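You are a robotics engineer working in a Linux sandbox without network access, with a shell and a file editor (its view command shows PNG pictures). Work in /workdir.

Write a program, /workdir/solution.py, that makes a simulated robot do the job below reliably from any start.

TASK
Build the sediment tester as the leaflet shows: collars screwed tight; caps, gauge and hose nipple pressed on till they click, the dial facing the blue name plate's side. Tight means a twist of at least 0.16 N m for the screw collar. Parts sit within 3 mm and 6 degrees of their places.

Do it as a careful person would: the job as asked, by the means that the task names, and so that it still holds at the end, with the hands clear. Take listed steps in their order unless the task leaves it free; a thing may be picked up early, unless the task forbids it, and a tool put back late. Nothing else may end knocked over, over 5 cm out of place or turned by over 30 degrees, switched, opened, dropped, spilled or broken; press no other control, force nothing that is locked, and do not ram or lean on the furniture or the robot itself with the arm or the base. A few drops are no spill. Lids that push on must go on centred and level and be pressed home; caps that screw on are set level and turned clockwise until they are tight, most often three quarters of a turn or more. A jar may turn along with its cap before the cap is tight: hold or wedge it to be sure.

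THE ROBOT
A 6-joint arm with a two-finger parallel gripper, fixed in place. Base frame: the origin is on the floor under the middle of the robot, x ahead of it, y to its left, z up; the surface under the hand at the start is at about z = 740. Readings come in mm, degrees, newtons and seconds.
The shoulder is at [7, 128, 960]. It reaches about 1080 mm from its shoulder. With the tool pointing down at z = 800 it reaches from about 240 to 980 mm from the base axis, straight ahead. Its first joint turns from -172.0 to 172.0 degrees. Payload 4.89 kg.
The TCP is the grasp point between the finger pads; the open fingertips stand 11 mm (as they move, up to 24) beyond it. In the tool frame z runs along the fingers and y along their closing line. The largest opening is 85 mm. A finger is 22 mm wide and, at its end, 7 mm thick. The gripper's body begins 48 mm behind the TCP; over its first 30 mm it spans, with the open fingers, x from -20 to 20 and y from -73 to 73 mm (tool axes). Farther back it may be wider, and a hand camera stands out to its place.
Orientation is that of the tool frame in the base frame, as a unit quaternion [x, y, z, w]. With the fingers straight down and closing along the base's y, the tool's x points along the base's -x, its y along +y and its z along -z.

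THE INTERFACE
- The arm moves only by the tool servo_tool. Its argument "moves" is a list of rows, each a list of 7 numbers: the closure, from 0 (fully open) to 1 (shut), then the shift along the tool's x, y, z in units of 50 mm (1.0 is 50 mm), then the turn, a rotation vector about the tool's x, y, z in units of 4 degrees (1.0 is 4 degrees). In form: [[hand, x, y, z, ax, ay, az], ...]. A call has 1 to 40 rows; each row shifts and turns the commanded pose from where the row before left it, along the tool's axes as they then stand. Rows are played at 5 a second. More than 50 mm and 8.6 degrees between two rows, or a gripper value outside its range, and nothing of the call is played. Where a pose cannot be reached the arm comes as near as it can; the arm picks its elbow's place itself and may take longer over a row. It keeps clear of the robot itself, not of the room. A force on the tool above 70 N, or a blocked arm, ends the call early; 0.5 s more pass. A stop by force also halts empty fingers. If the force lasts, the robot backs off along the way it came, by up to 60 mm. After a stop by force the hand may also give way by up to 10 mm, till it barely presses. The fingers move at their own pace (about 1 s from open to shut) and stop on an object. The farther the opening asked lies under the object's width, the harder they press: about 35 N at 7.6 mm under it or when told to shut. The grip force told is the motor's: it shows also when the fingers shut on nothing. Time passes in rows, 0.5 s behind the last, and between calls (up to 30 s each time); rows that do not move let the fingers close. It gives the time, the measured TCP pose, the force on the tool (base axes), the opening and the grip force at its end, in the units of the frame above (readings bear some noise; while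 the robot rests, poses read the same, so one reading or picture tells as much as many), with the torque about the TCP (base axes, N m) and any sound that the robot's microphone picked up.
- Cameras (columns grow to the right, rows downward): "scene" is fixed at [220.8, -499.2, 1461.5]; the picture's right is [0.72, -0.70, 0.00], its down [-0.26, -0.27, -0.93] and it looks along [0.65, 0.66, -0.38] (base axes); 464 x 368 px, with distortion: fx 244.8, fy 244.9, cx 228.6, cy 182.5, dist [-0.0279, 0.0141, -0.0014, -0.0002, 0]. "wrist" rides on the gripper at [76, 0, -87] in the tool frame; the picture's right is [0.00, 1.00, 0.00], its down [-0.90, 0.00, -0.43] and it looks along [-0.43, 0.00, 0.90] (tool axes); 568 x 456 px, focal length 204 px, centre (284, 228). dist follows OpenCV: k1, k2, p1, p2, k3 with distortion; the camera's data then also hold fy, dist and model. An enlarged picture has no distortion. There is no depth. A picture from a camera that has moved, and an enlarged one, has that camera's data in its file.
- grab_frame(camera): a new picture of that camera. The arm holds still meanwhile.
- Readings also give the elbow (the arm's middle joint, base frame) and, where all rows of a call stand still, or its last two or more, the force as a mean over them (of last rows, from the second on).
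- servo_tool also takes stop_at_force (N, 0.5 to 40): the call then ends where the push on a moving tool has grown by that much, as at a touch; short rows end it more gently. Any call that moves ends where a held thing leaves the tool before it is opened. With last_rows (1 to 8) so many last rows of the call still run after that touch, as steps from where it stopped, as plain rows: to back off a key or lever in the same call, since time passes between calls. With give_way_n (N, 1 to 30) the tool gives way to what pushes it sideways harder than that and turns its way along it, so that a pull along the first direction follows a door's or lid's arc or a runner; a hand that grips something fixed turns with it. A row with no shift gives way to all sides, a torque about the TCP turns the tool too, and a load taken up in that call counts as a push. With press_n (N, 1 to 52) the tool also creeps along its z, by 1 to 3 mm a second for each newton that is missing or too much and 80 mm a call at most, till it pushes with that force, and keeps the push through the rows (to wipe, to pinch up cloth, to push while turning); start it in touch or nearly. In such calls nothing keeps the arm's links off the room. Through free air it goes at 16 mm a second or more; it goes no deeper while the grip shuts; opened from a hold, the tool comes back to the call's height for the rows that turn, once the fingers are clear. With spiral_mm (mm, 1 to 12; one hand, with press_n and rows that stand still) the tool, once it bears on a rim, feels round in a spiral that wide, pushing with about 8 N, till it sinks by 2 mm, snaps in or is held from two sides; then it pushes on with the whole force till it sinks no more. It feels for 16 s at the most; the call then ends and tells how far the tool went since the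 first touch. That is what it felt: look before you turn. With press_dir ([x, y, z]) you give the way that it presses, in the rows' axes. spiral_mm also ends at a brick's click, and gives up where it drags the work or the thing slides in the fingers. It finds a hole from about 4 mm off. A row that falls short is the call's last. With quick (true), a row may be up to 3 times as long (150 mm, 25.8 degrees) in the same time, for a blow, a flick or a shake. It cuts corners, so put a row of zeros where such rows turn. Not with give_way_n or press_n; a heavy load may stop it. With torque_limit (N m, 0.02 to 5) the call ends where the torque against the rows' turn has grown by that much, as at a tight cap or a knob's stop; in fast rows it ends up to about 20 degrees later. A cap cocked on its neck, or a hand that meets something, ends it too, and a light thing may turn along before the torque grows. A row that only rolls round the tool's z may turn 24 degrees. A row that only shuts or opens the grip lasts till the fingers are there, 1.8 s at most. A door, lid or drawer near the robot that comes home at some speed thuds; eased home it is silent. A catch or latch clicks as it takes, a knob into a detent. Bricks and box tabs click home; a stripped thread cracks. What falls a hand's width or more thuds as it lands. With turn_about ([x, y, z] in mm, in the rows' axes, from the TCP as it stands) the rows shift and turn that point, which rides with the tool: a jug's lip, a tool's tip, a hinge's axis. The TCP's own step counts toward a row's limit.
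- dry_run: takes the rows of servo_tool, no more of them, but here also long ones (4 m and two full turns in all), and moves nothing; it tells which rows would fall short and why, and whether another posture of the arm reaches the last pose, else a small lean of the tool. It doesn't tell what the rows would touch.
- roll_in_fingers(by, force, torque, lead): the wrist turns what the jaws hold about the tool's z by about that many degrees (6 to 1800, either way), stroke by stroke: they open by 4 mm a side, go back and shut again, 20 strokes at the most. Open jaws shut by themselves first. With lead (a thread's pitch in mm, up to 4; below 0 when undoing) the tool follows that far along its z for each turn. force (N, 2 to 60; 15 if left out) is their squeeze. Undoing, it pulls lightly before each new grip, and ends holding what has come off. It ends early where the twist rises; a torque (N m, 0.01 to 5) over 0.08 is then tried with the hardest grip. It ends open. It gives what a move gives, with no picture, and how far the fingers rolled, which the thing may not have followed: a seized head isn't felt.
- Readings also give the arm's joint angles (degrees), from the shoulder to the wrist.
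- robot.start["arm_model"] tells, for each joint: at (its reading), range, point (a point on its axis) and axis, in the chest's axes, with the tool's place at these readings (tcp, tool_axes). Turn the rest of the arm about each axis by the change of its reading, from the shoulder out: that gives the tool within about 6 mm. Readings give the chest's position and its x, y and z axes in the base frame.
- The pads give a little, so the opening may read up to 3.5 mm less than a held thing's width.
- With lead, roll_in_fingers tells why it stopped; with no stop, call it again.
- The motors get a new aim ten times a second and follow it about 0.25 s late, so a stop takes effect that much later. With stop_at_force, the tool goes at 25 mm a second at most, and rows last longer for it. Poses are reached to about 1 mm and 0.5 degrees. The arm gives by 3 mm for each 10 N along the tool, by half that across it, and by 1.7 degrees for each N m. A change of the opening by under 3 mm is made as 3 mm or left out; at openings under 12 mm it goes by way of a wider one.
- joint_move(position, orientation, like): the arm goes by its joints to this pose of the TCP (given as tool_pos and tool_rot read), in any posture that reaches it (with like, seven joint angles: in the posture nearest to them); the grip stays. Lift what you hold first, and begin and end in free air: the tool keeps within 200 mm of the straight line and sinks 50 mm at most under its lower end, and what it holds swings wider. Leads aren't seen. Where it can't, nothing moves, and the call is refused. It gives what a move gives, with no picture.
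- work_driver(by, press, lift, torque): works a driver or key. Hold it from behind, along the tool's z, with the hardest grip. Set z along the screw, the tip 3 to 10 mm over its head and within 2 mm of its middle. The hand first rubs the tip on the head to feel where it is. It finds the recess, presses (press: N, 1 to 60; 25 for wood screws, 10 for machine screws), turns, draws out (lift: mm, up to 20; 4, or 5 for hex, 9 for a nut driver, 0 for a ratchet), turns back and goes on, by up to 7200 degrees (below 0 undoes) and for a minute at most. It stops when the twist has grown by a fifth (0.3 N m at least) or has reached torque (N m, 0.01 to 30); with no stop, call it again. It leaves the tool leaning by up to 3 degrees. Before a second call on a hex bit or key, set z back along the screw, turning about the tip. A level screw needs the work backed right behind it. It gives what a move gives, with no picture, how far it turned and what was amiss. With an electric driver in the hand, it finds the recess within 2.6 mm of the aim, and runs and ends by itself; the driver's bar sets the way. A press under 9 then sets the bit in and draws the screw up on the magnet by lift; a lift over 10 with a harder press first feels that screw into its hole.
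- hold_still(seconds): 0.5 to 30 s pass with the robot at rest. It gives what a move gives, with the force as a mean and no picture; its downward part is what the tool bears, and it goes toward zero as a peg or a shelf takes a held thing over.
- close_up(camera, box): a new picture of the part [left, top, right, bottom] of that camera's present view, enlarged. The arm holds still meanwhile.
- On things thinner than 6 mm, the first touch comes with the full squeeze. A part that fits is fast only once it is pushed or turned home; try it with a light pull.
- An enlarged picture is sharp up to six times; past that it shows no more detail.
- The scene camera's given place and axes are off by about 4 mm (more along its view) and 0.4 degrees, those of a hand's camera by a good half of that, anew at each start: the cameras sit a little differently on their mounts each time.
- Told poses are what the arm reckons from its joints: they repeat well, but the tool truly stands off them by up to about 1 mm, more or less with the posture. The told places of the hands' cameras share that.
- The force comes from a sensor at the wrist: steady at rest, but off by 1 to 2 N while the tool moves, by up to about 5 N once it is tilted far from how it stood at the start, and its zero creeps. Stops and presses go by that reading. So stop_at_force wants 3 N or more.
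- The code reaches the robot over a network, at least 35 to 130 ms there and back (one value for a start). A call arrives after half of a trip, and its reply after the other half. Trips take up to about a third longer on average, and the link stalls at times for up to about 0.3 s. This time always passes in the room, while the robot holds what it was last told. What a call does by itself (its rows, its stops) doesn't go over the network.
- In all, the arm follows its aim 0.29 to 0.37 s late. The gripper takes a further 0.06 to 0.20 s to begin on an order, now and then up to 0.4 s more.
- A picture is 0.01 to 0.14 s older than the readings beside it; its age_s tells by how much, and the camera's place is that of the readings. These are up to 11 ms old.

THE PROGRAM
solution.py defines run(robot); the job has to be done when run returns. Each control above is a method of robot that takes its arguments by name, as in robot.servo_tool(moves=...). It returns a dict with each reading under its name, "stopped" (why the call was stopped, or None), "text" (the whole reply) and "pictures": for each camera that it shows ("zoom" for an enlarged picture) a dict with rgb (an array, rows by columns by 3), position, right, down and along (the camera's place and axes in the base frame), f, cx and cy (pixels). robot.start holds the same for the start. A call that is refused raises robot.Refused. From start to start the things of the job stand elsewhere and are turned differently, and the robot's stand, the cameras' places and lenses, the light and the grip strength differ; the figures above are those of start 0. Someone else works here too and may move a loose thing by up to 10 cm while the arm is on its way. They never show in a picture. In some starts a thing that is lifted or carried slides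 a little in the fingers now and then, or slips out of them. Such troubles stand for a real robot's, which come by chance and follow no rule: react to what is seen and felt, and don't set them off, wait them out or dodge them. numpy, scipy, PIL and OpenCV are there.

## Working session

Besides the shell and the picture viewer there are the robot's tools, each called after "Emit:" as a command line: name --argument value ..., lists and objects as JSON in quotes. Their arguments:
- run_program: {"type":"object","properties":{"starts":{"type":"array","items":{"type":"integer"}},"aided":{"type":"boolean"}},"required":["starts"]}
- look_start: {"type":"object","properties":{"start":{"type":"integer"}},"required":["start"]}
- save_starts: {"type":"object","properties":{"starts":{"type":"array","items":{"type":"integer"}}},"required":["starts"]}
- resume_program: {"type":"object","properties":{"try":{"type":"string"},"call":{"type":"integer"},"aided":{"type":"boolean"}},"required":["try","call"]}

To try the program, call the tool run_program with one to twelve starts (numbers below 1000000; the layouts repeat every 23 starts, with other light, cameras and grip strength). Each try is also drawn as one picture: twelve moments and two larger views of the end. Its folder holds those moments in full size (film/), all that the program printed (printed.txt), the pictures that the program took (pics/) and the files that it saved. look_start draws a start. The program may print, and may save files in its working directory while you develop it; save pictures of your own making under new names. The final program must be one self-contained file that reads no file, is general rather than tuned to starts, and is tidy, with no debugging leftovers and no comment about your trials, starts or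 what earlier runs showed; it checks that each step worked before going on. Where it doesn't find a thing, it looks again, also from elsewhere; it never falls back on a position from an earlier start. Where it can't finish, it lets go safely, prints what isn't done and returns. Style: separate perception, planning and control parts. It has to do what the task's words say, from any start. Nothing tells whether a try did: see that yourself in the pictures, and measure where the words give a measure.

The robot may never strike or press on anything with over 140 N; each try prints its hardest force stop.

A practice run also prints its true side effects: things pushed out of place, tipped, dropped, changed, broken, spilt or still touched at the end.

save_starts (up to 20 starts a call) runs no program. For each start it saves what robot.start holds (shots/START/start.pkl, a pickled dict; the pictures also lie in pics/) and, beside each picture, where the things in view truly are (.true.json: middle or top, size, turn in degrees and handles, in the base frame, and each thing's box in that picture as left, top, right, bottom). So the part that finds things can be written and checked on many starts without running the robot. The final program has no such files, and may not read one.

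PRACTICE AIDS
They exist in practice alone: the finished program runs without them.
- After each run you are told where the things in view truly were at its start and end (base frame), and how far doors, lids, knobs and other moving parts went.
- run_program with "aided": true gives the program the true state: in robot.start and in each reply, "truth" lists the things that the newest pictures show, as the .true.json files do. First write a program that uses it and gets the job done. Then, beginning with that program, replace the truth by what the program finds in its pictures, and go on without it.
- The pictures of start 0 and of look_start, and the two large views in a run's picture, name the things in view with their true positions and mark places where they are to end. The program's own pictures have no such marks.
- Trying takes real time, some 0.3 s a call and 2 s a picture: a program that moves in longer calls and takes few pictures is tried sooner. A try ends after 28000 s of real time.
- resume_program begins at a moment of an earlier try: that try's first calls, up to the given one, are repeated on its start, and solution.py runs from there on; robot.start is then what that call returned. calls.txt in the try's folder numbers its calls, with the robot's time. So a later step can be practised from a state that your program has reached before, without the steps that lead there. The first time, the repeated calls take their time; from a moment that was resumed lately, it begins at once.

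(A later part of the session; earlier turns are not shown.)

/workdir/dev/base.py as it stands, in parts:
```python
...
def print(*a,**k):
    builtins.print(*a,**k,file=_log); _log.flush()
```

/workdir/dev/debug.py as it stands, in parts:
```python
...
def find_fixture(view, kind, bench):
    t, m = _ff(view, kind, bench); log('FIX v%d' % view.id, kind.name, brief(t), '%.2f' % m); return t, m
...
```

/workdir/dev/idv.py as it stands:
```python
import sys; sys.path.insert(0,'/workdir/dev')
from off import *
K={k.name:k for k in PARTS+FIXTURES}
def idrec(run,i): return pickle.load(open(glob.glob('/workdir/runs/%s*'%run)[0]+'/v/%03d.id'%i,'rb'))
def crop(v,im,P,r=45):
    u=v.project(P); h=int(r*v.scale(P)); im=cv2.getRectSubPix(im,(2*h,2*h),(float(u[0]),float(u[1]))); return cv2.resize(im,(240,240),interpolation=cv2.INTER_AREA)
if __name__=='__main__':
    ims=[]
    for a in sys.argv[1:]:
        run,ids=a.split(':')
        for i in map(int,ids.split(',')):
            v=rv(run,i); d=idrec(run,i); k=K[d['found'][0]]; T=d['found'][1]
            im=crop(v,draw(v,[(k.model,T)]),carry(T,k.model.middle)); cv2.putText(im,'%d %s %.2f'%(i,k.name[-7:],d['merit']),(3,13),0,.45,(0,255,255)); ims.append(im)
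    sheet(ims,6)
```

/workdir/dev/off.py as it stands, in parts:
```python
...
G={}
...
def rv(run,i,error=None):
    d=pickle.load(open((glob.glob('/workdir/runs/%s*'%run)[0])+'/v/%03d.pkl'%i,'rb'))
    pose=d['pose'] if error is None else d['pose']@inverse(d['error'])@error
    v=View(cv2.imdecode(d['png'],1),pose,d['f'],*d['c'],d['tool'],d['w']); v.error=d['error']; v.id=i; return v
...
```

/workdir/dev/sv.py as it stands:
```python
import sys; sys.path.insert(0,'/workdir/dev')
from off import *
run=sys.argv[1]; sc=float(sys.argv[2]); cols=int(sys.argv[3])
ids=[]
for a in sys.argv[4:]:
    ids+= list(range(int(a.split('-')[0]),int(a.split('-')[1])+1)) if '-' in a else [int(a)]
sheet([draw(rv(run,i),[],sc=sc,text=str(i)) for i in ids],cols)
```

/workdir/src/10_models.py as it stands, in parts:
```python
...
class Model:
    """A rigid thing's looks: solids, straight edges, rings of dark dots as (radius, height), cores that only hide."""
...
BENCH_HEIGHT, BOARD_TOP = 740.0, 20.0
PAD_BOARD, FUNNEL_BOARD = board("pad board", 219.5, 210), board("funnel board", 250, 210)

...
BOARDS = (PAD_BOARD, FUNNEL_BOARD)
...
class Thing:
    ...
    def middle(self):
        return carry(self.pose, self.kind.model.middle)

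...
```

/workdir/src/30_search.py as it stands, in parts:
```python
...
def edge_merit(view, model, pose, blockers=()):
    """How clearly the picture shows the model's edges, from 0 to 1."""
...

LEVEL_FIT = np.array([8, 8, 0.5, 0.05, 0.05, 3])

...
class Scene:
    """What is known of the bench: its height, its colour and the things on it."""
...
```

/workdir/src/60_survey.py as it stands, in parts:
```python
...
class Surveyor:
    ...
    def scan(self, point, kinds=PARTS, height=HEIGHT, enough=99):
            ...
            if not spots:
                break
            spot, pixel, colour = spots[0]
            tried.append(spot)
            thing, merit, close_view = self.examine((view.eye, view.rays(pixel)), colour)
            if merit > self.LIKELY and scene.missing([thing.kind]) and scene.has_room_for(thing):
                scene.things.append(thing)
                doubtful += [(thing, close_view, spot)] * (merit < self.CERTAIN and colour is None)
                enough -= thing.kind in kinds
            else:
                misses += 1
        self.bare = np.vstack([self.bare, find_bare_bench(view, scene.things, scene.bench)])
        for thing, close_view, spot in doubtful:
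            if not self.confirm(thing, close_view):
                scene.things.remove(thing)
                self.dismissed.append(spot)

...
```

Emit:
run_program --starts '[0,1,2,4,5,6,7,8,9,10,11,13]'

```text
start 0: the program crashed; ended at 119 s after 48 calls; force stops 0; side effects: none; picture: runs/022_start0/film.png
truly, at the start (base frame, mm): tester manifold middle [603.0, 293.0, 780.0], turned 59.0 degrees; pad support middle [361.0, 628.0, 752.0], turned 85.0 degrees; cotton pad middle [342.0, 446.0, 771.0], turned -43.0 degrees; filter funnel middle [869.0, 109.0, 797.0], turned -44.0 degrees; pad support middle [489.0, 505.0, 758.0], turned -43.0 degrees; cotton pad middle [391.0, 400.0, 771.0], turned -43.0 degrees; filter funnel middle [930.0, 49.0, 797.0], turned -44.0 degrees; pad support middle [584.0, 492.0, 752.0], turned 77.0 degrees; cotton pad middle [441.0, 353.0, 771.0], turned -43.0 degrees; filter funnel middle [991.0, -10.0, 797.0], turned -44.0 degrees; screw collar middle [819.0, 57.0, 774.0], turned -44.0 degrees; dust cap middle [391.0, 499.0, 766.0], turned -43.0 degrees; screw collar middle [880.0, -2.0, 774.0], turned -44.0 degrees; dust cap middle [440.0, 452.0, 766.0], turned -43.0 degrees; screw collar middle [941.0, -62.0, 774.0], turned -44.0 degrees; dust cap middle [490.0, 406.0, 766.0], turned -43.0 degrees
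truly, at the end (base frame, mm): tester manifold middle [603.0, 293.0, 780.0], turned 59.0 degrees; pad support middle [361.0, 628.0, 752.0], turned 85.0 degrees; cotton pad middle [342.0, 446.0, 771.0], turned -43.0 degrees; filter funnel middle [869.0, 109.0, 797.0], turned -44.0 degrees; pad support middle [489.0, 505.0, 758.0], turned -43.0 degrees; cotton pad middle [391.0, 400.0, 771.0], turned -43.0 degrees; filter funnel middle [930.0, 49.0, 797.0], turned -44.0 degrees; pad support middle [584.0, 492.0, 752.0], turned 77.0 degrees; cotton pad middle [441.0, 353.0, 771.0], turned -43.0 degrees; filter funnel middle [991.0, -10.0, 797.0], turned -44.0 degrees; screw collar middle [819.0, 57.0, 774.0], turned -44.0 degrees; dust cap middle [391.0, 499.0, 766.0], turned -43.0 degrees; screw collar middle [880.0, -2.0, 774.0], turned -44.0 degrees; dust cap middle [440.0, 452.0, 766.0], turned -43.0 degrees; screw collar middle [941.0, -62.0, 774.0], turned -44.0 degrees; dust cap middle [490.0, 406.0, 766.0], turned -43.0 degrees
Traceback (most recent call last):
  File "solution.py", line 1493, in run
    try: s.survey()
         ~~~~~~~~^^
  File "solution.py", line 1431, in survey
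    self.calibrate()
    ~~~~~~~~~~~~~~^^
  File "solution.py", line 1405, in calibrate
    self.scan(scene.of(PAD_BOARD)[0].middle + 30 * attempt * heading(120 * attempt), [PAD], enough=1)
    ~~~~~~~~~^^^^^^^^^^^^^^^^^^^^^^^^^^^^^^^^^^^^^^^^^^^^^^^^^^^^^^^^^^^^^^^^^^^^^^^^^^^^^^^^^^^^^^^^
  File "solution.py", line 1391, in scan
    doubtful += [(thing, close_view, spot)] * (merit < self.CERTAIN and colour is None)
                ~~~~~~~~~~~~~~~~~~~~~~~~~~~~^~~~~~~~~~~~~~~~~~~~~~~~~~~~~~~~~~~~~~~~~~~
TypeError: can't multiply sequence by non-int of type 'numpy.bool'

start 1: the program crashed; ended at 33 s after 19 calls; force stops 0; side effects: none; picture: runs/022_start1/film.png
truly, at the start (base frame, mm): tester manifold middle [728.0, 233.0, 780.0], turned -135.0 degrees; pad support middle [514.0, 658.0, 752.0], turned 3.0 degrees; cotton pad middle [327.0, 507.0, 771.0], turned -46.0 degrees; filter funnel middle [924.0, 146.0, 797.0], turned -45.0 degrees; pad support middle [539.0, 569.0, 752.0], turned 41.0 degrees; cotton pad middle [374.0, 459.0, 771.0], turned -46.0 degrees; filter funnel middle [984.0, 86.0, 797.0], turned -45.0 degrees; pad support middle [572.0, 467.0, 752.0], turned -117.0 degrees; cotton pad middle [422.0, 410.0, 771.0], turned -46.0 degrees; filter funnel middle [1044.0, 26.0, 797.0], turned -45.0 degrees; screw collar middle [873.0, 95.0, 774.0], turned -45.0 degrees; dust cap middle [378.0, 558.0, 766.0], turned -46.0 degrees; screw collar middle [933.0, 35.0, 774.0], turned -45.0 degrees; dust cap middle [426.0, 509.0, 766.0], turned -46.0 degrees; screw collar middle [993.0, -25.0, 774.0], turned -45.0 degrees; dust cap middle [473.0, 461.0, 766.0], turned -46.0 degrees
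truly, at the end (base frame, mm): tester manifold middle [728.0, 233.0, 780.0], turned -135.0 degrees; pad support middle [514.0, 658.0, 752.0], turned 3.0 degrees; cotton pad middle [327.0, 507.0, 771.0], turned -46.0 degrees; filter funnel middle [924.0, 146.0, 797.0], turned -45.0 degrees; pad support middle [539.0, 569.0, 752.0], turned 41.0 degrees; cotton pad middle [374.0, 459.0, 771.0], turned -46.0 degrees; filter funnel middle [984.0, 86.0, 797.0], turned -45.0 degrees; pad support middle [572.0, 467.0, 752.0], turned -117.0 degrees; cotton pad middle [422.0, 410.0, 771.0], turned -46.0 degrees; filter funnel middle [1044.0, 26.0, 797.0], turned -45.0 degrees; screw collar middle [873.0, 95.0, 774.0], turned -45.0 degrees; dust cap middle [378.0, 558.0, 766.0], turned -46.0 degrees; screw collar middle [933.0, 35.0, 774.0], turned -45.0 degrees; dust cap middle [426.0, 509.0, 766.0], turned -46.0 degrees; screw collar middle [993.0, -25.0, 774.0], turned -45.0 degrees; dust cap middle [473.0, 461.0, 766.0], turned -46.0 degrees
Traceback (most recent call last):
  File "solution.py", line 1493, in run
    try: s.survey()
         ~~~~~~~~^^
  File "solution.py", line 1431, in survey
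    self.calibrate()
    ~~~~~~~~~~~~~~^^
  File "solution.py", line 1405, in calibrate
    self.scan(scene.of(PAD_BOARD)[0].middle + 30 * attempt * heading(120 * attempt), [PAD], enough=1)
    ~~~~~~~~~^^^^^^^^^^^^^^^^^^^^^^^^^^^^^^^^^^^^^^^^^^^^^^^^^^^^^^^^^^^^^^^^^^^^^^^^^^^^^^^^^^^^^^^^
  File "solution.py", line 1391, in scan
    doubtful += [(thing, close_view, spot)] * (merit < self.CERTAIN and colour is None)
                ~~~~~~~~~~~~~~~~~~~~~~~~~~~~^~~~~~~~~~~~~~~~~~~~~~~~~~~~~~~~~~~~~~~~~~~
TypeError: can't multiply sequence by non-int of type 'numpy.bool'

start 2: the program crashed; ended at 49 s after 25 calls; force stops 0; side effects: none; picture: runs/022_start2/film.png
truly, at the start (base frame, mm): tester manifold middle [559.0, 346.0, 780.0], turned 57.0 degrees; pad support middle [353.0, 721.0, 752.0], turned 79.0 degrees; cotton pad middle [259.0, 533.0, 771.0], turned -49.0 degrees; filter funnel middle [818.0, 182.0, 797.0], turned -45.0 degrees; pad support middle [412.0, 575.0, 758.0], turned -49.0 degrees; cotton pad middle [303.0, 481.0, 771.0], turned -49.0 degrees; filter funnel middle [878.0, 122.0, 797.0], turned -45.0 degrees; pad support middle [509.0, 555.0, 752.0], turned 73.0 degrees; cotton pad middle [347.0, 430.0, 771.0], turned -49.0 degrees; filter funnel middle [938.0, 62.0, 797.0], turned -45.0 degrees; screw collar middle [767.0, 131.0, 774.0], turned -45.0 degrees; dust cap middle [314.0, 580.0, 766.0], turned -49.0 degrees; screw collar middle [827.0, 71.0, 774.0], turned -45.0 degrees; dust cap middle [358.0, 528.0, 766.0], turned -49.0 degrees; screw collar middle [887.0, 11.0, 774.0], turned -45.0 degrees; dust cap middle [402.0, 477.0, 766.0], turned -49.0 degrees
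truly, at the end (base frame, mm): tester manifold middle [559.0, 346.0, 780.0], turned 57.0 degrees; pad support middle [353.0, 721.0, 752.0], turned 79.0 degrees; cotton pad middle [259.0, 533.0, 771.0], turned -49.0 degrees; filter funnel middle [818.0, 182.0, 797.0], turned -45.0 degrees; pad support middle [412.0, 575.0, 758.0], turned -49.0 degrees; cotton pad middle [303.0, 481.0, 771.0], turned -49.0 degrees; filter funnel middle [878.0, 122.0, 797.0], turned -45.0 degrees; pad support middle [509.0, 555.0, 752.0], turned 73.0 degrees; cotton pad middle [347.0, 430.0, 771.0], turned -49.0 degrees; screw collar middle [767.0, 131.0, 774.0], turned -45.0 degrees; dust cap middle [314.0, 580.0, 766.0], turned -49.0 degrees; screw collar middle [827.0, 71.0, 774.0], turned -45.0 degrees; dust cap middle [358.0, 528.0, 766.0], turned -49.0 degrees; screw collar middle [887.0, 11.0, 774.0], turned -45.0 degrees; dust cap middle [402.0, 477.0, 766.0], turned -49.0 degrees; vacuum gauge middle [671.0, 15.0, 749.0], turned 28.0 degrees
Traceback (most recent call last):
  File "solution.py", line 1493, in run
    try: s.survey()
         ~~~~~~~~^^
  File "solution.py", line 1431, in survey
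    self.calibrate()
    ~~~~~~~~~~~~~~^^
  File "solution.py", line 1405, in calibrate
    self.scan(scene.of(PAD_BOARD)[0].middle + 30 * attempt * heading(120 * attempt), [PAD], enough=1)
    ~~~~~~~~~^^^^^^^^^^^^^^^^^^^^^^^^^^^^^^^^^^^^^^^^^^^^^^^^^^^^^^^^^^^^^^^^^^^^^^^^^^^^^^^^^^^^^^^^
  File "solution.py", line 1391, in scan
    doubtful += [(thing, close_view, spot)] * (merit < self.CERTAIN and colour is None)
                ~~~~~~~~~~~~~~~~~~~~~~~~~~~~^~~~~~~~~~~~~~~~~~~~~~~~~~~~~~~~~~~~~~~~~~~
TypeError: can't multiply sequence by non-int of type 'numpy.bool'

start 4: the program crashed; ended at 23 s after 16 calls; force stops 0; side effects: none; picture: runs/022_start4/film.png
truly, at the start (base frame, mm): tester manifold middle [685.0, 211.0, 780.0], turned 0.0 degrees; pad support middle [509.0, 581.0, 752.0], turned 70.0 degrees; cotton pad middle [350.0, 382.0, 771.0], turned -33.0 degrees; filter funnel middle [955.0, 17.0, 797.0], turned -55.0 degrees; pad support middle [486.0, 465.0, 758.0], turned -33.0 degrees; cotton pad middle [407.0, 345.0, 771.0], turned -33.0 degrees; filter funnel middle [1004.0, -52.0, 797.0], turned -55.0 degrees; pad support middle [568.0, 479.0, 752.0], turned 113.0 degrees; cotton pad middle [464.0, 308.0, 771.0], turned -33.0 degrees; filter funnel middle [1054.0, -121.0, 797.0], turned -55.0 degrees; screw collar middle [896.0, -24.0, 774.0], turned -55.0 degrees; dust cap middle [389.0, 442.0, 766.0], turned -33.0 degrees; screw collar middle [946.0, -94.0, 774.0], turned -55.0 degrees; dust cap middle [446.0, 405.0, 766.0], turned -33.0 degrees; screw collar middle [995.0, -163.0, 774.0], turned -55.0 degrees; dust cap middle [504.0, 368.0, 766.0], turned -33.0 degrees
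truly, at the end (base frame, mm): tester manifold middle [685.0, 211.0, 780.0], turned 0.0 degrees; pad support middle [509.0, 581.0, 752.0], turned 70.0 degrees; cotton pad middle [350.0, 382.0, 771.0], turned -33.0 degrees; filter funnel middle [955.0, 17.0, 797.0], turned -55.0 degrees; pad support middle [486.0, 465.0, 758.0], turned -33.0 degrees; cotton pad middle [407.0, 345.0, 771.0], turned -33.0 degrees; filter funnel middle [1004.0, -52.0, 797.0], turned -55.0 degrees; pad support middle [568.0, 479.0, 752.0], turned 113.0 degrees; cotton pad middle [464.0, 308.0, 771.0], turned -33.0 degrees; dust cap middle [389.0, 442.0, 766.0], turned -33.0 degrees; dust cap middle [446.0, 405.0, 766.0], turned -33.0 degrees; dust cap middle [504.0, 368.0, 766.0], turned -33.0 degrees; vacuum gauge middle [812.0, -3.0, 749.0], turned -63.0 degrees; pad board middle [446.0, 405.0, 755.0], turned -33.0 degrees
Traceback (most recent call last):
  File "solution.py", line 1493, in run
    try: s.survey()
         ~~~~~~~~^^
  File "solution.py", line 1431, in survey
    self.calibrate()
    ~~~~~~~~~~~~~~^^
  File "solution.py", line 1405, in calibrate
    self.scan(scene.of(PAD_BOARD)[0].middle + 30 * attempt * heading(120 * attempt), [PAD], enough=1)
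    ~~~~~~~~~^^^^^^^^^^^^^^^^^^^^^^^^^^^^^^^^^^^^^^^^^^^^^^^^^^^^^^^^^^^^^^^^^^^^^^^^^^^^^^^^^^^^^^^^
  File "solution.py", line 1391, in scan
    doubtful += [(thing, close_view, spot)] * (merit < self.CERTAIN and colour is None)
                ~~~~~~~~~~~~~~~~~~~~~~~~~~~~^~~~~~~~~~~~~~~~~~~~~~~~~~~~~~~~~~~~~~~~~~~
TypeError: can't multiply sequence by non-int of type 'numpy.bool'

start 5: the program crashed; ended at 23 s after 16 calls; force stops 0; side effects: none; picture: runs/022_start5/film.png
truly, at the start (base frame, mm): tester manifold middle [698.0, 360.0, 780.0], turned -130.0 degrees; pad support middle [359.0, 762.0, 752.0], turned 103.0 degrees; cotton pad middle [339.0, 598.0, 771.0], turned -45.0 degrees; filter funnel middle [884.0, 264.0, 797.0], turned -44.0 degrees; pad support middle [489.0, 652.0, 758.0], turned -45.0 degrees; cotton pad middle [387.0, 550.0, 771.0], turned -45.0 degrees; filter funnel middle [945.0, 204.0, 797.0], turned -44.0 degrees; pad support middle [590.0, 633.0, 752.0], turned -63.0 degrees; cotton pad middle [436.0, 502.0, 771.0], turned -45.0 degrees; filter funnel middle [1006.0, 145.0, 797.0], turned -44.0 degrees; screw collar middle [834.0, 212.0, 774.0], turned -44.0 degrees; dust cap middle [390.0, 649.0, 766.0], turned -45.0 degrees; screw collar middle [895.0, 153.0, 774.0], turned -44.0 degrees; dust cap middle [438.0, 601.0, 766.0], turned -45.0 degrees; screw collar middle [956.0, 94.0, 774.0], turned -44.0 degrees; dust cap middle [486.0, 553.0, 766.0], turned -45.0 degrees
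truly, at the end (base frame, mm): tester manifold middle [698.0, 360.0, 780.0], turned -130.0 degrees; pad support middle [359.0, 762.0, 752.0], turned 103.0 degrees; cotton pad middle [339.0, 598.0, 771.0], turned -45.0 degrees; filter funnel middle [884.0, 264.0, 797.0], turned -44.0 degrees; pad support middle [489.0, 652.0, 758.0], turned -45.0 degrees; cotton pad middle [387.0, 550.0, 771.0], turned -45.0 degrees; filter funnel middle [945.0, 204.0, 797.0], turned -44.0 degrees; pad support middle [590.0, 633.0, 752.0], turned -63.0 degrees; cotton pad middle [436.0, 502.0, 771.0], turned -45.0 degrees; filter funnel middle [1006.0, 145.0, 797.0], turned -44.0 degrees; screw collar middle [834.0, 212.0, 774.0], turned -44.0 degrees; dust cap middle [390.0, 649.0, 766.0], turned -45.0 degrees; screw collar middle [895.0, 153.0, 774.0], turned -44.0 degrees; dust cap middle [438.0, 601.0, 766.0], turned -45.0 degrees; screw collar middle [956.0, 94.0, 774.0], turned -44.0 degrees; dust cap middle [486.0, 553.0, 766.0], turned -45.0 degrees
Traceback (most recent call last):
  File "solution.py", line 1493, in run
    try: s.survey()
         ~~~~~~~~^^
  File "solution.py", line 1431, in survey
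    self.calibrate()
    ~~~~~~~~~~~~~~^^
  File "solution.py", line 1405, in calibrate
    self.scan(scene.of(PAD_BOARD)[0].middle + 30 * attempt * heading(120 * attempt), [PAD], enough=1)
    ~~~~~~~~~^^^^^^^^^^^^^^^^^^^^^^^^^^^^^^^^^^^^^^^^^^^^^^^^^^^^^^^^^^^^^^^^^^^^^^^^^^^^^^^^^^^^^^^^
  File "solution.py", line 1391, in scan
    doubtful += [(thing, close_view, spot)] * (merit < self.CERTAIN and colour is None)
                ~~~~~~~~~~~~~~~~~~~~~~~~~~~~^~~~~~~~~~~~~~~~~~~~~~~~~~~~~~~~~~~~~~~~~~~
TypeError: can't multiply sequence by non-int of type 'numpy.bool'

start 6: the program crashed; ended at 22 s after 16 calls; force stops 0; side effects: none; picture: runs/022_start6/film.png
truly, at the start (base frame, mm): tester manifold middle [656.0, 372.0, 780.0], turned 31.0 degrees; pad support middle [538.0, 696.0, 752.0], turned 15.0 degrees; cotton pad middle [359.0, 572.0, 771.0], turned -52.0 degrees; filter funnel middle [997.0, 182.0, 797.0], turned -66.0 degrees; pad support middle [515.0, 606.0, 758.0], turned -52.0 degrees; cotton pad middle [400.0, 518.0, 771.0], turned -52.0 degrees; filter funnel middle [1032.0, 104.0, 797.0], turned -66.0 degrees; pad support middle [593.0, 503.0, 752.0], turned 56.0 degrees; cotton pad middle [442.0, 465.0, 771.0], turned -52.0 degrees; filter funnel middle [1067.0, 27.0, 797.0], turned -66.0 degrees; screw collar middle [931.0, 152.0, 774.0], turned -66.0 degrees; dust cap middle [416.0, 616.0, 766.0], turned -52.0 degrees; screw collar middle [967.0, 75.0, 774.0], turned -66.0 degrees; dust cap middle [458.0, 562.0, 766.0], turned -52.0 degrees; screw collar middle [1002.0, -3.0, 774.0], turned -66.0 degrees; dust cap middle [499.0, 508.0, 766.0], turned -52.0 degrees
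truly, at the end (base frame, mm): tester manifold middle [656.0, 372.0, 780.0], turned 31.0 degrees; pad support middle [538.0, 696.0, 752.0], turned 15.0 degrees; cotton pad middle [359.0, 572.0, 771.0], turned -52.0 degrees; filter funnel middle [997.0, 182.0, 797.0], turned -66.0 degrees; pad support middle [515.0, 606.0, 758.0], turned -52.0 degrees; cotton pad middle [400.0, 518.0, 771.0], turned -52.0 degrees; filter funnel middle [1032.0, 104.0, 797.0], turned -66.0 degrees; pad support middle [593.0, 503.0, 752.0], turned 56.0 degrees; cotton pad middle [442.0, 465.0, 771.0], turned -52.0 degrees; filter funnel middle [1067.0, 27.0, 797.0], turned -66.0 degrees; dust cap middle [416.0, 616.0, 766.0], turned -52.0 degrees; screw collar middle [967.0, 75.0, 774.0], turned -66.0 degrees; dust cap middle [458.0, 562.0, 766.0], turned -52.0 degrees; screw collar middle [1002.0, -3.0, 774.0], turned -66.0 degrees; dust cap middle [499.0, 508.0, 766.0], turned -52.0 degrees; pad board middle [458.0, 562.0, 755.0], turned -52.0 degrees
Traceback (most recent call last):
  File "solution.py", line 1493, in run
    try: s.survey()
         ~~~~~~~~^^
  File "solution.py", line 1431, in survey
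    self.calibrate()
    ~~~~~~~~~~~~~~^^
  File "solution.py", line 1405, in calibrate
    self.scan(scene.of(PAD_BOARD)[0].middle + 30 * attempt * heading(120 * attempt), [PAD], enough=1)
    ~~~~~~~~~^^^^^^^^^^^^^^^^^^^^^^^^^^^^^^^^^^^^^^^^^^^^^^^^^^^^^^^^^^^^^^^^^^^^^^^^^^^^^^^^^^^^^^^^
  File "solution.py", line 1391, in scan
    doubtful += [(thing, close_view, spot)] * (merit < self.CERTAIN and colour is None)
                ~~~~~~~~~~~~~~~~~~~~~~~~~~~~^~~~~~~~~~~~~~~~~~~~~~~~~~~~~~~~~~~~~~~~~~~
TypeError: can't multiply sequence by non-int of type 'numpy.bool'

start 7: the program crashed; ended at 25 s after 17 calls; force stops 0; side effects: none; picture: runs/022_start7/film.png
truly, at the start (base frame, mm): tester manifold middle [710.0, 360.0, 780.0], turned -36.0 degrees; pad support middle [445.0, 727.0, 752.0], turned -5.0 degrees; cotton pad middle [323.0, 506.0, 771.0], turned -39.0 degrees; filter funnel middle [936.0, 121.0, 797.0], turned -65.0 degrees; pad support middle [466.0, 576.0, 758.0], turned -39.0 degrees; cotton pad middle [376.0, 464.0, 771.0], turned -39.0 degrees; filter funnel middle [972.0, 44.0, 797.0], turned -65.0 degrees; pad support middle [519.0, 534.0, 758.0], turned -39.0 degrees; cotton pad middle [429.0, 421.0, 771.0], turned -39.0 degrees; filter funnel middle [1008.0, -33.0, 797.0], turned -65.0 degrees; screw collar middle [871.0, 91.0, 774.0], turned -65.0 degrees; dust cap middle [368.0, 563.0, 766.0], turned -39.0 degrees; screw collar middle [907.0, 14.0, 774.0], turned -65.0 degrees; dust cap middle [421.0, 520.0, 766.0], turned -39.0 degrees; screw collar middle [943.0, -63.0, 774.0], turned -65.0 degrees; dust cap middle [474.0, 478.0, 766.0], turned -39.0 degrees
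truly, at the end (base frame, mm): tester manifold middle [710.0, 360.0, 780.0], turned -36.0 degrees; pad support middle [445.0, 727.0, 752.0], turned -5.0 degrees; cotton pad middle [323.0, 506.0, 771.0], turned -39.0 degrees; filter funnel middle [936.0, 121.0, 797.0], turned -65.0 degrees; pad support middle [466.0, 576.0, 758.0], turned -39.0 degrees; cotton pad middle [376.0, 464.0, 771.0], turned -39.0 degrees; pad support middle [519.0, 534.0, 758.0], turned -39.0 degrees; cotton pad middle [429.0, 421.0, 771.0], turned -39.0 degrees; dust cap middle [368.0, 563.0, 766.0], turned -39.0 degrees; dust cap middle [421.0, 520.0, 766.0], turned -39.0 degrees; dust cap middle [474.0, 478.0, 766.0], turned -39.0 degrees; hose nipple middle [752.0, 148.0, 749.0], turned -142.0 degrees; pad board middle [421.0, 520.0, 755.0], turned -39.0 degrees
Traceback (most recent call last):
  File "solution.py", line 1493, in run
    try: s.survey()
         ~~~~~~~~^^
  File "solution.py", line 1431, in survey
    self.calibrate()
    ~~~~~~~~~~~~~~^^
  File "solution.py", line 1405, in calibrate
    self.scan(scene.of(PAD_BOARD)[0].middle + 30 * attempt * heading(120 * attempt), [PAD], enough=1)
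    ~~~~~~~~~^^^^^^^^^^^^^^^^^^^^^^^^^^^^^^^^^^^^^^^^^^^^^^^^^^^^^^^^^^^^^^^^^^^^^^^^^^^^^^^^^^^^^^^^
  File "solution.py", line 1391, in scan
    doubtful += [(thing, close_view, spot)] * (merit < self.CERTAIN and colour is None)
                ~~~~~~~~~~~~~~~~~~~~~~~~~~~~^~~~~~~~~~~~~~~~~~~~~~~~~~~~~~~~~~~~~~~~~~~
TypeError: can't multiply sequence by non-int of type 'numpy.bool'

start 8: the program crashed; ended at 22 s after 16 calls; force stops 0; side effects: none; picture: runs/022_start8/film.png
truly, at the start (base frame, mm): tester manifold middle [688.0, 338.0, 780.0], turned 103.0 degrees; pad support middle [513.0, 726.0, 752.0], turned 169.0 degrees; cotton pad middle [336.0, 579.0, 771.0], turned -53.0 degrees; filter funnel middle [915.0, 218.0, 797.0], turned -42.0 degrees; pad support middle [493.0, 610.0, 758.0], turned -53.0 degrees; cotton pad middle [377.0, 524.0, 771.0], turned -53.0 degrees; filter funnel middle [979.0, 162.0, 797.0], turned -42.0 degrees; pad support middle [533.0, 555.0, 758.0], turned -53.0 degrees; cotton pad middle [417.0, 469.0, 771.0], turned -53.0 degrees; filter funnel middle [1043.0, 106.0, 797.0], turned -42.0 degrees; screw collar middle [868.0, 164.0, 774.0], turned -42.0 degrees; dust cap middle [394.0, 622.0, 766.0], turned -53.0 degrees; screw collar middle [931.0, 108.0, 774.0], turned -42.0 degrees; dust cap middle [435.0, 567.0, 766.0], turned -53.0 degrees; screw collar middle [995.0, 52.0, 774.0], turned -42.0 degrees; dust cap middle [475.0, 512.0, 766.0], turned -53.0 degrees
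truly, at the end (base frame, mm): tester manifold middle [688.0, 338.0, 780.0], turned 103.0 degrees; pad support middle [513.0, 726.0, 752.0], turned 169.0 degrees; cotton pad middle [336.0, 579.0, 771.0], turned -53.0 degrees; filter funnel middle [915.0, 218.0, 797.0], turned -42.0 degrees; pad support middle [493.0, 610.0, 758.0], turned -53.0 degrees; cotton pad middle [377.0, 524.0, 771.0], turned -53.0 degrees; pad support middle [533.0, 555.0, 758.0], turned -53.0 degrees; cotton pad middle [417.0, 469.0, 771.0], turned -53.0 degrees; screw collar middle [868.0, 164.0, 774.0], turned -42.0 degrees; dust cap middle [394.0, 622.0, 766.0], turned -53.0 degrees; dust cap middle [435.0, 567.0, 766.0], turned -53.0 degrees; dust cap middle [475.0, 512.0, 766.0], turned -53.0 degrees; pad board middle [435.0, 567.0, 755.0], turned -53.0 degrees
Traceback (most recent call last):
  File "solution.py", line 1493, in run
    try: s.survey()
         ~~~~~~~~^^
  File "solution.py", line 1431, in survey
    self.calibrate()
    ~~~~~~~~~~~~~~^^
  File "solution.py", line 1405, in calibrate
    self.scan(scene.of(PAD_BOARD)[0].middle + 30 * attempt * heading(120 * attempt), [PAD], enough=1)
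    ~~~~~~~~~^^^^^^^^^^^^^^^^^^^^^^^^^^^^^^^^^^^^^^^^^^^^^^^^^^^^^^^^^^^^^^^^^^^^^^^^^^^^^^^^^^^^^^^^
  File "solution.py", line 1391, in scan
    doubtful += [(thing, close_view, spot)] * (merit < self.CERTAIN and colour is None)
                ~~~~~~~~~~~~~~~~~~~~~~~~~~~~^~~~~~~~~~~~~~~~~~~~~~~~~~~~~~~~~~~~~~~~~~~
TypeError: can't multiply sequence by non-int of type 'numpy.bool'

start 9: the program crashed; ended at 33 s after 19 calls; force stops 0; side effects: none; picture: runs/022_start9/film.png
truly, at the start (base frame, mm): tester manifold middle [711.0, 318.0, 780.0], turned 31.0 degrees; pad support middle [421.0, 660.0, 752.0], turned 109.0 degrees; cotton pad middle [402.0, 450.0, 771.0], turned -40.0 degrees; filter funnel middle [952.0, 176.0, 797.0], turned -49.0 degrees; pad support middle [578.0, 563.0, 752.0], turned 149.0 degrees; cotton pad middle [454.0, 406.0, 771.0], turned -40.0 degrees; filter funnel middle [1007.0, 112.0, 797.0], turned -49.0 degrees; pad support middle [599.0, 471.0, 758.0], turned -40.0 degrees; cotton pad middle [506.0, 362.0, 771.0], turned -40.0 degrees; filter funnel middle [1063.0, 48.0, 797.0], turned -49.0 degrees; screw collar middle [897.0, 129.0, 774.0], turned -49.0 degrees; dust cap middle [449.0, 505.0, 766.0], turned -40.0 degrees; screw collar middle [953.0, 65.0, 774.0], turned -49.0 degrees; dust cap middle [500.0, 461.0, 766.0], turned -40.0 degrees; screw collar middle [1008.0, 1.0, 774.0], turned -49.0 degrees; dust cap middle [552.0, 416.0, 766.0], turned -40.0 degrees
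truly, at the end (base frame, mm): tester manifold middle [711.0, 318.0, 780.0], turned 31.0 degrees; pad support middle [421.0, 660.0, 752.0], turned 109.0 degrees; cotton pad middle [402.0, 450.0, 771.0], turned -40.0 degrees; filter funnel middle [952.0, 176.0, 797.0], turned -49.0 degrees; pad support middle [578.0, 563.0, 752.0], turned 149.0 degrees; cotton pad middle [454.0, 406.0, 771.0], turned -40.0 degrees; pad support middle [599.0, 471.0, 758.0], turned -40.0 degrees; cotton pad middle [506.0, 362.0, 771.0], turned -40.0 degrees; screw collar middle [897.0, 129.0, 774.0], turned -49.0 degrees; dust cap middle [449.0, 505.0, 766.0], turned -40.0 degrees; dust cap middle [500.0, 461.0, 766.0], turned -40.0 degrees; dust cap middle [552.0, 416.0, 766.0], turned -40.0 degrees; pad board middle [500.0, 461.0, 755.0], turned -40.0 degrees
Traceback (most recent call last):
  File "solution.py", line 1493, in run
    try: s.survey()
         ~~~~~~~~^^
  File "solution.py", line 1431, in survey
    self.calibrate()
    ~~~~~~~~~~~~~~^^
  File "solution.py", line 1405, in calibrate
    self.scan(scene.of(PAD_BOARD)[0].middle + 30 * attempt * heading(120 * attempt), [PAD], enough=1)
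    ~~~~~~~~~^^^^^^^^^^^^^^^^^^^^^^^^^^^^^^^^^^^^^^^^^^^^^^^^^^^^^^^^^^^^^^^^^^^^^^^^^^^^^^^^^^^^^^^^
  File "solution.py", line 1391, in scan
    doubtful += [(thing, close_view, spot)] * (merit < self.CERTAIN and colour is None)
                ~~~~~~~~~~~~~~~~~~~~~~~~~~~~^~~~~~~~~~~~~~~~~~~~~~~~~~~~~~~~~~~~~~~~~~~
TypeError: can't multiply sequence by non-int of type 'numpy.bool'

start 10: the program crashed; ended at 26 s after 16 calls; force stops 0; side effects: none; picture: runs/022_start10/film.png
truly, at the start (base frame, mm): tester manifold middle [667.0, 380.0, 780.0], turned 139.0 degrees; pad support middle [401.0, 706.0, 752.0], turned -164.0 degrees; cotton pad middle [263.0, 561.0, 771.0], turned -45.0 degrees; filter funnel middle [827.0, 197.0, 797.0], turned -40.0 degrees; pad support middle [413.0, 616.0, 758.0], turned -45.0 degrees; cotton pad middle [311.0, 513.0, 771.0], turned -45.0 degrees; filter funnel middle [892.0, 142.0, 797.0], turned -40.0 degrees; pad support middle [461.0, 568.0, 758.0], turned -45.0 degrees; cotton pad middle [360.0, 465.0, 771.0], turned -45.0 degrees; filter funnel middle [956.0, 87.0, 797.0], turned -40.0 degrees; screw collar middle [780.0, 142.0, 774.0], turned -40.0 degrees; dust cap middle [314.0, 612.0, 766.0], turned -45.0 degrees; screw collar middle [845.0, 87.0, 774.0], turned -40.0 degrees; dust cap middle [362.0, 564.0, 766.0], turned -45.0 degrees; screw collar middle [910.0, 32.0, 774.0], turned -40.0 degrees; dust cap middle [410.0, 517.0, 766.0], turned -45.0 degrees
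truly, at the end (base frame, mm): tester manifold middle [667.0, 380.0, 780.0], turned 139.0 degrees; pad support middle [401.0, 706.0, 752.0], turned -164.0 degrees; cotton pad middle [263.0, 561.0, 771.0], turned -45.0 degrees; filter funnel middle [827.0, 197.0, 797.0], turned -40.0 degrees; pad support middle [413.0, 616.0, 758.0], turned -45.0 degrees; cotton pad middle [311.0, 513.0, 771.0], turned -45.0 degrees; filter funnel middle [892.0, 142.0, 797.0], turned -40.0 degrees; pad support middle [461.0, 568.0, 758.0], turned -45.0 degrees; cotton pad middle [360.0, 465.0, 771.0], turned -45.0 degrees; filter funnel middle [956.0, 87.0, 797.0], turned -40.0 degrees; screw collar middle [780.0, 142.0, 774.0], turned -40.0 degrees; dust cap middle [314.0, 612.0, 766.0], turned -45.0 degrees; screw collar middle [845.0, 87.0, 774.0], turned -40.0 degrees; dust cap middle [362.0, 564.0, 766.0], turned -45.0 degrees; screw collar middle [910.0, 32.0, 774.0], turned -40.0 degrees; dust cap middle [410.0, 517.0, 766.0], turned -45.0 degrees
Traceback (most recent call last):
  File "solution.py", line 1493, in run
    try: s.survey()
         ~~~~~~~~^^
  File "solution.py", line 1431, in survey
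    self.calibrate()
    ~~~~~~~~~~~~~~^^
  File "solution.py", line 1405, in calibrate
    self.scan(scene.of(PAD_BOARD)[0].middle + 30 * attempt * heading(120 * attempt), [PAD], enough=1)
    ~~~~~~~~~^^^^^^^^^^^^^^^^^^^^^^^^^^^^^^^^^^^^^^^^^^^^^^^^^^^^^^^^^^^^^^^^^^^^^^^^^^^^^^^^^^^^^^^^
  File "solution.py", line 1391, in scan
    doubtful += [(thing, close_view, spot)] * (merit < self.CERTAIN and colour is None)
                ~~~~~~~~~~~~~~~~~~~~~~~~~~~~^~~~~~~~~~~~~~~~~~~~~~~~~~~~~~~~~~~~~~~~~~~
TypeError: can't multiply sequence by non-int of type 'numpy.bool'

start 11: the program crashed; ended at 24 s after 17 calls; force stops 0; side effects: none; picture: runs/022_start11/film.png
truly, at the start (base frame, mm): tester manifold middle [661.0, 226.0, 780.0], turned 14.0 degrees; pad support middle [441.0, 637.0, 752.0], turned 20.0 degrees; cotton pad middle [338.0, 497.0, 771.0], turned -58.0 degrees; filter funnel middle [917.0, 87.0, 797.0], turned -41.0 degrees; pad support middle [496.0, 516.0, 758.0], turned -58.0 degrees; cotton pad middle [374.0, 439.0, 771.0], turned -58.0 degrees; filter funnel middle [982.0, 32.0, 797.0], turned -41.0 degrees; pad support middle [532.0, 458.0, 758.0], turned -58.0 degrees; cotton pad middle [410.0, 382.0, 771.0], turned -58.0 degrees; filter funnel middle [1046.0, -24.0, 797.0], turned -41.0 degrees; screw collar middle [870.0, 33.0, 774.0], turned -41.0 degrees; dust cap middle [399.0, 535.0, 766.0], turned -58.0 degrees; screw collar middle [934.0, -23.0, 774.0], turned -41.0 degrees; dust cap middle [435.0, 477.0, 766.0], turned -58.0 degrees; screw collar middle [999.0, -78.0, 774.0], turned -41.0 degrees; dust cap middle [471.0, 420.0, 766.0], turned -58.0 degrees
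truly, at the end (base frame, mm): tester manifold middle [661.0, 226.0, 780.0], turned 14.0 degrees; pad support middle [441.0, 637.0, 752.0], turned 20.0 degrees; cotton pad middle [338.0, 497.0, 771.0], turned -58.0 degrees; filter funnel middle [917.0, 87.0, 797.0], turned -41.0 degrees; pad support middle [496.0, 516.0, 758.0], turned -58.0 degrees; cotton pad middle [374.0, 439.0, 771.0], turned -58.0 degrees; filter funnel middle [982.0, 32.0, 797.0], turned -41.0 degrees; pad support middle [532.0, 458.0, 758.0], turned -58.0 degrees; cotton pad middle [410.0, 382.0, 771.0], turned -58.0 degrees; filter funnel middle [1046.0, -24.0, 797.0], turned -41.0 degrees; dust cap middle [399.0, 535.0, 766.0], turned -58.0 degrees; screw collar middle [934.0, -23.0, 774.0], turned -41.0 degrees; dust cap middle [435.0, 477.0, 766.0], turned -58.0 degrees; screw collar middle [999.0, -78.0, 774.0], turned -41.0 degrees; dust cap middle [471.0, 420.0, 766.0], turned -58.0 degrees; vacuum gauge middle [692.0, -36.0, 749.0], turned -44.0 degrees
Traceback (most recent call last):
  File "solution.py", line 1493, in run
    try: s.survey()
         ~~~~~~~~^^
  File "solution.py", line 1431, in survey
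    self.calibrate()
    ~~~~~~~~~~~~~~^^
  File "solution.py", line 1405, in calibrate
    self.scan(scene.of(PAD_BOARD)[0].middle + 30 * attempt * heading(120 * attempt), [PAD], enough=1)
    ~~~~~~~~~^^^^^^^^^^^^^^^^^^^^^^^^^^^^^^^^^^^^^^^^^^^^^^^^^^^^^^^^^^^^^^^^^^^^^^^^^^^^^^^^^^^^^^^^
  File "solution.py", line 1391, in scan
    doubtful += [(thing, close_view, spot)] * (merit < self.CERTAIN and colour is None)
                ~~~~~~~~~~~~~~~~~~~~~~~~~~~~^~~~~~~~~~~~~~~~~~~~~~~~~~~~~~~~~~~~~~~~~~~
TypeError: can't multiply sequence by non-int of type 'numpy.bool'

start 13: the program crashed; ended at 21 s after 16 calls; force stops 0; side effects: none; picture: runs/022_start13/film.png
truly, at the start (base frame, mm): tester manifold middle [657.0, 374.0, 780.0], turned -50.0 degrees; pad support middle [391.0, 790.0, 752.0], turned -66.0 degrees; cotton pad middle [330.0, 605.0, 771.0], turned -45.0 degrees; filter funnel middle [956.0, 220.0, 797.0], turned -57.0 degrees; pad support middle [480.0, 659.0, 758.0], turned -45.0 degrees; cotton pad middle [378.0, 557.0, 771.0], turned -45.0 degrees; filter funnel middle [1003.0, 149.0, 797.0], turned -57.0 degrees; pad support middle [528.0, 610.0, 758.0], turned -45.0 degrees; cotton pad middle [426.0, 509.0, 771.0], turned -45.0 degrees; filter funnel middle [1049.0, 78.0, 797.0], turned -57.0 degrees; screw collar middle [896.0, 181.0, 774.0], turned -57.0 degrees; dust cap middle [381.0, 656.0, 766.0], turned -45.0 degrees; screw collar middle [942.0, 110.0, 774.0], turned -57.0 degrees; dust cap middle [429.0, 608.0, 766.0], turned -45.0 degrees; screw collar middle [989.0, 39.0, 774.0], turned -57.0 degrees; dust cap middle [477.0, 560.0, 766.0], turned -45.0 degrees
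truly, at the end (base frame, mm): tester manifold middle [657.0, 374.0, 780.0], turned -50.0 degrees; pad support middle [391.0, 790.0, 752.0], turned -66.0 degrees; cotton pad middle [330.0, 605.0, 771.0], turned -45.0 degrees; filter funnel middle [956.0, 220.0, 797.0], turned -57.0 degrees; pad support middle [480.0, 659.0, 758.0], turned -45.0 degrees; cotton pad middle [378.0, 557.0, 771.0], turned -45.0 degrees; filter funnel middle [1003.0, 149.0, 797.0], turned -57.0 degrees; pad support middle [528.0, 610.0, 758.0], turned -45.0 degrees; cotton pad middle [426.0, 509.0, 771.0], turned -45.0 degrees; filter funnel middle [1049.0, 78.0, 797.0], turned -57.0 degrees; screw collar middle [896.0, 181.0, 774.0], turned -57.0 degrees; dust cap middle [381.0, 656.0, 766.0], turned -45.0 degrees; screw collar middle [942.0, 110.0, 774.0], turned -57.0 degrees; dust cap middle [429.0, 608.0, 766.0], turned -45.0 degrees; screw collar middle [989.0, 39.0, 774.0], turned -57.0 degrees; dust cap middle [477.0, 560.0, 766.0], turned -45.0 degrees
Traceback (most recent call last):
  File "solution.py", line 1493, in run
    try: s.survey()
         ~~~~~~~~^^
  File "solution.py", line 1431, in survey
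    self.calibrate()
    ~~~~~~~~~~~~~~^^
  File "solution.py", line 1405, in calibrate
    self.scan(scene.of(PAD_BOARD)[0].middle + 30 * attempt * heading(120 * attempt), [PAD], enough=1)
    ~~~~~~~~~^^^^^^^^^^^^^^^^^^^^^^^^^^^^^^^^^^^^^^^^^^^^^^^^^^^^^^^^^^^^^^^^^^^^^^^^^^^^^^^^^^^^^^^^
  File "solution.py", line 1391, in scan
    doubtful += [(thing, close_view, spot)] * (merit < self.CERTAIN and colour is None)
                ~~~~~~~~~~~~~~~~~~~~~~~~~~~~^~~~~~~~~~~~~~~~~~~~~~~~~~~~~~~~~~~~~~~~~~~
TypeError: can't multiply sequence by non-int of type 'numpy.bool'
```

```bash
cd /workdir; python3 - <<'E'
p='/workdir/src/60_survey.py'; s=open(p).read()
s=s.replace('''                doubtful += [(thing, close_view, spot)] * (merit < self.CERTAIN and colour is None)
                enough -= thing.kind in kinds
''','''                enough -= thing.kind in kinds
                if merit < self.CERTAIN and colour is None:
                    doubtful.append((thing, close_view, spot))
''')
open(p,'w').write(s)
E
for s in 0 1 2 9; do grep FIX runs/022_start$s/log.txt | grep -v None | awk '{printf "%s %s %s | ", $2,$3,$NF}'; echo; done; python3 dev/sv.py 022_start0 0.8 3 2-4
```

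```text
v1 pad 0.32 | v1 funnel 0.57 | v2 pad 0.35 | v2 funnel 0.57 | v2 manifold 0.29 | v3 manifold 0.60 | v4 pad 0.68 | v4 manifold 0.65 | v5 pad 0.53 | v6 pad 0.49 | v7 pad 0.33 | v8 pad 0.55 | v9 pad 0.50 | v10 pad 0.43 | v11 pad 0.31 | v14 pad 0.44 | v15 pad 0.47 | v16 pad 0.47 | v17 pad 0.50 | v18 pad 0.28 | v19 pad 0.47 | v20 pad 0.51 | 
v1 pad 0.40 | v1 funnel 0.60 | v1 manifold 0.73 | v2 funnel 0.68 | v2 manifold 0.75 | v3 pad 0.35 | v3 funnel 0.62 | v5 pad 0.49 | v6 pad 0.61 | 
v1 pad 0.31 | v1 funnel 0.64 | v1 manifold 0.31 | v2 pad 0.30 | v2 funnel 0.56 | v2 manifold 0.18 | v3 manifold 0.47 | v4 pad 0.65 | v4 manifold 0.62 | v5 pad 0.55 | v6 pad 0.49 | v8 pad 0.43 | v9 pad 0.54 | 
v1 pad 0.37 | v1 funnel 0.56 | v1 manifold 0.61 | v2 pad 0.58 | v2 funnel 0.42 | v2 manifold 0.74 | v3 pad 0.29 | v3 funnel 0.48 | v4 pad 0.34 | v4 funnel 0.36 | v5 pad 0.29 | v5 funnel 0.51 | v6 pad 0.51 | v7 pad 0.54 | 
```

View /tmp/m.png

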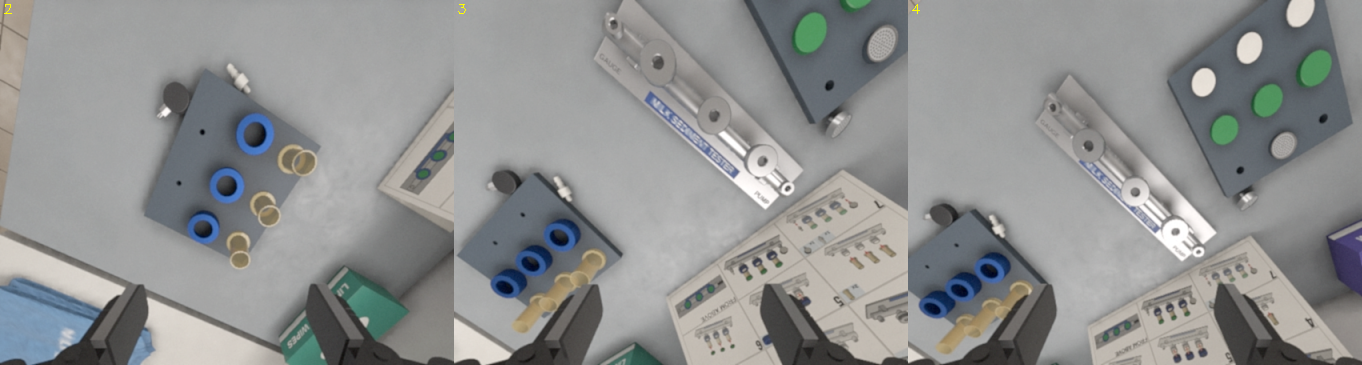

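```bash
cd /workdir && sed -i 's/board("pad board", 219.5, 210)/board("pad board", 218, 210)/' src/10_models.py && cat > /tmp/t.py <<'E'
import sys,time; sys.path.insert(0,'/workdir/dev')
from idv import *
import off
for spread in (np.array([8,8,.5,.05,.05,3]),np.array([8,8,4,.4,.4,3])):
  off.G['LEVEL_FIT']=spread
  for run,i in (('022_start0',6),('022_start0',9),('022_start2',6),('022_start9',6),('022_start9',4),('022_start9',5),('022_start0',2)):
    v=rv(run,i); o=''
    for k in BOARDS:
        t,m=find_fixture(v,k,Scene())
        if t: o+=' %s %s %.2f %s'%(k.name,t.middle.round(),m,np.array([edge_merit(v,Model([],[l]),t.pose) for l in k.model.lines[:4]]))
    print(run,i,o)
E
python3 /tmp/t.py
```

```text
022_start0 6  pad board [442. 453. 750.] 0.47 [0.69 0.71 0.39 0.25] funnel board [447. 458. 750.] 0.25 [0.62 0.15 0.33 0.13]
022_start0 9  pad board [442. 453. 750.] 0.45 [0.69 0.71 0.38 0.21] funnel board [450. 462. 750.] 0.32 [0.61 0.11 0.3  0.5 ]
022_start2 6  pad board [354. 525. 750.] 0.44 [0.61 0.63 0.6  0.17] funnel board [363. 533. 750.] 0.38 [0.52 0.14 0.53 0.52]
022_start9 6  pad board [495. 459. 750.] 0.50 [0.55 0.58 0.75 0.27] funnel board [507. 457. 750.] 0.32 [0.36 0.34 0.61 0.14]
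022_start9 4  pad board [927.  83. 750.] 0.34 [0.35 0.85 0.32 0.14] funnel board [943.  64. 750.] 0.36 [0.34 0.76 0.34 0.19]
022_start9 5  pad board [931.  87. 750.] 0.32 [0.15 0.51 0.42 0.31] funnel board [952.  68. 750.] 0.51 [0.61 0.76 0.37 0.41]
022_start0 2  pad board [905. -29. 750.] 0.32 [0.25 0.51 0.24 0.37] funnel board [883.  -2. 750.] 0.57 [0.5  0.68 0.54 0.58]
022_start0 6  pad board [440. 451. 754.] 0.59 [0.74 0.7  0.6  0.38] funnel board [446. 458. 754.] 0.29 [0.66 0.15 0.52 0.14]
022_start0 9  pad board [440. 451. 755.] 0.62 [0.74 0.69 0.6  0.47] funnel board [450. 463. 754.] 0.40 [0.65 0.15 0.54 0.49]
022_start2 6  pad board [352. 523. 755.] 0.57 [0.64 0.59 0.74 0.39] funnel board [358. 529. 753.] 0.30 [0.58 0.17 0.66 0.12]
022_start9 6  pad board [495. 460. 748.] 0.51 [0.61 0.58 0.8  0.23] funnel board [505. 457. 747.] 0.33 [0.48 0.31 0.61 0.12]
022_start9 4  pad board [927.  83. 751.] 0.34 [0.36 0.84 0.32 0.14] funnel board [942.  65. 751.] 0.37 [0.36 0.76 0.35 0.19]
022_start9 5  pad board [977.  41. 748.] 0.32 [0.57 0.22 0.39 0.21] funnel board [953.  70. 746.] 0.62 [0.62 0.79 0.4  0.74]
022_start0 2  pad board [904. -29. 752.] 0.31 [0.16 0.53 0.24 0.47] funnel board [883.  -3. 753.] 0.64 [0.56 0.71 0.56 0.76]
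```

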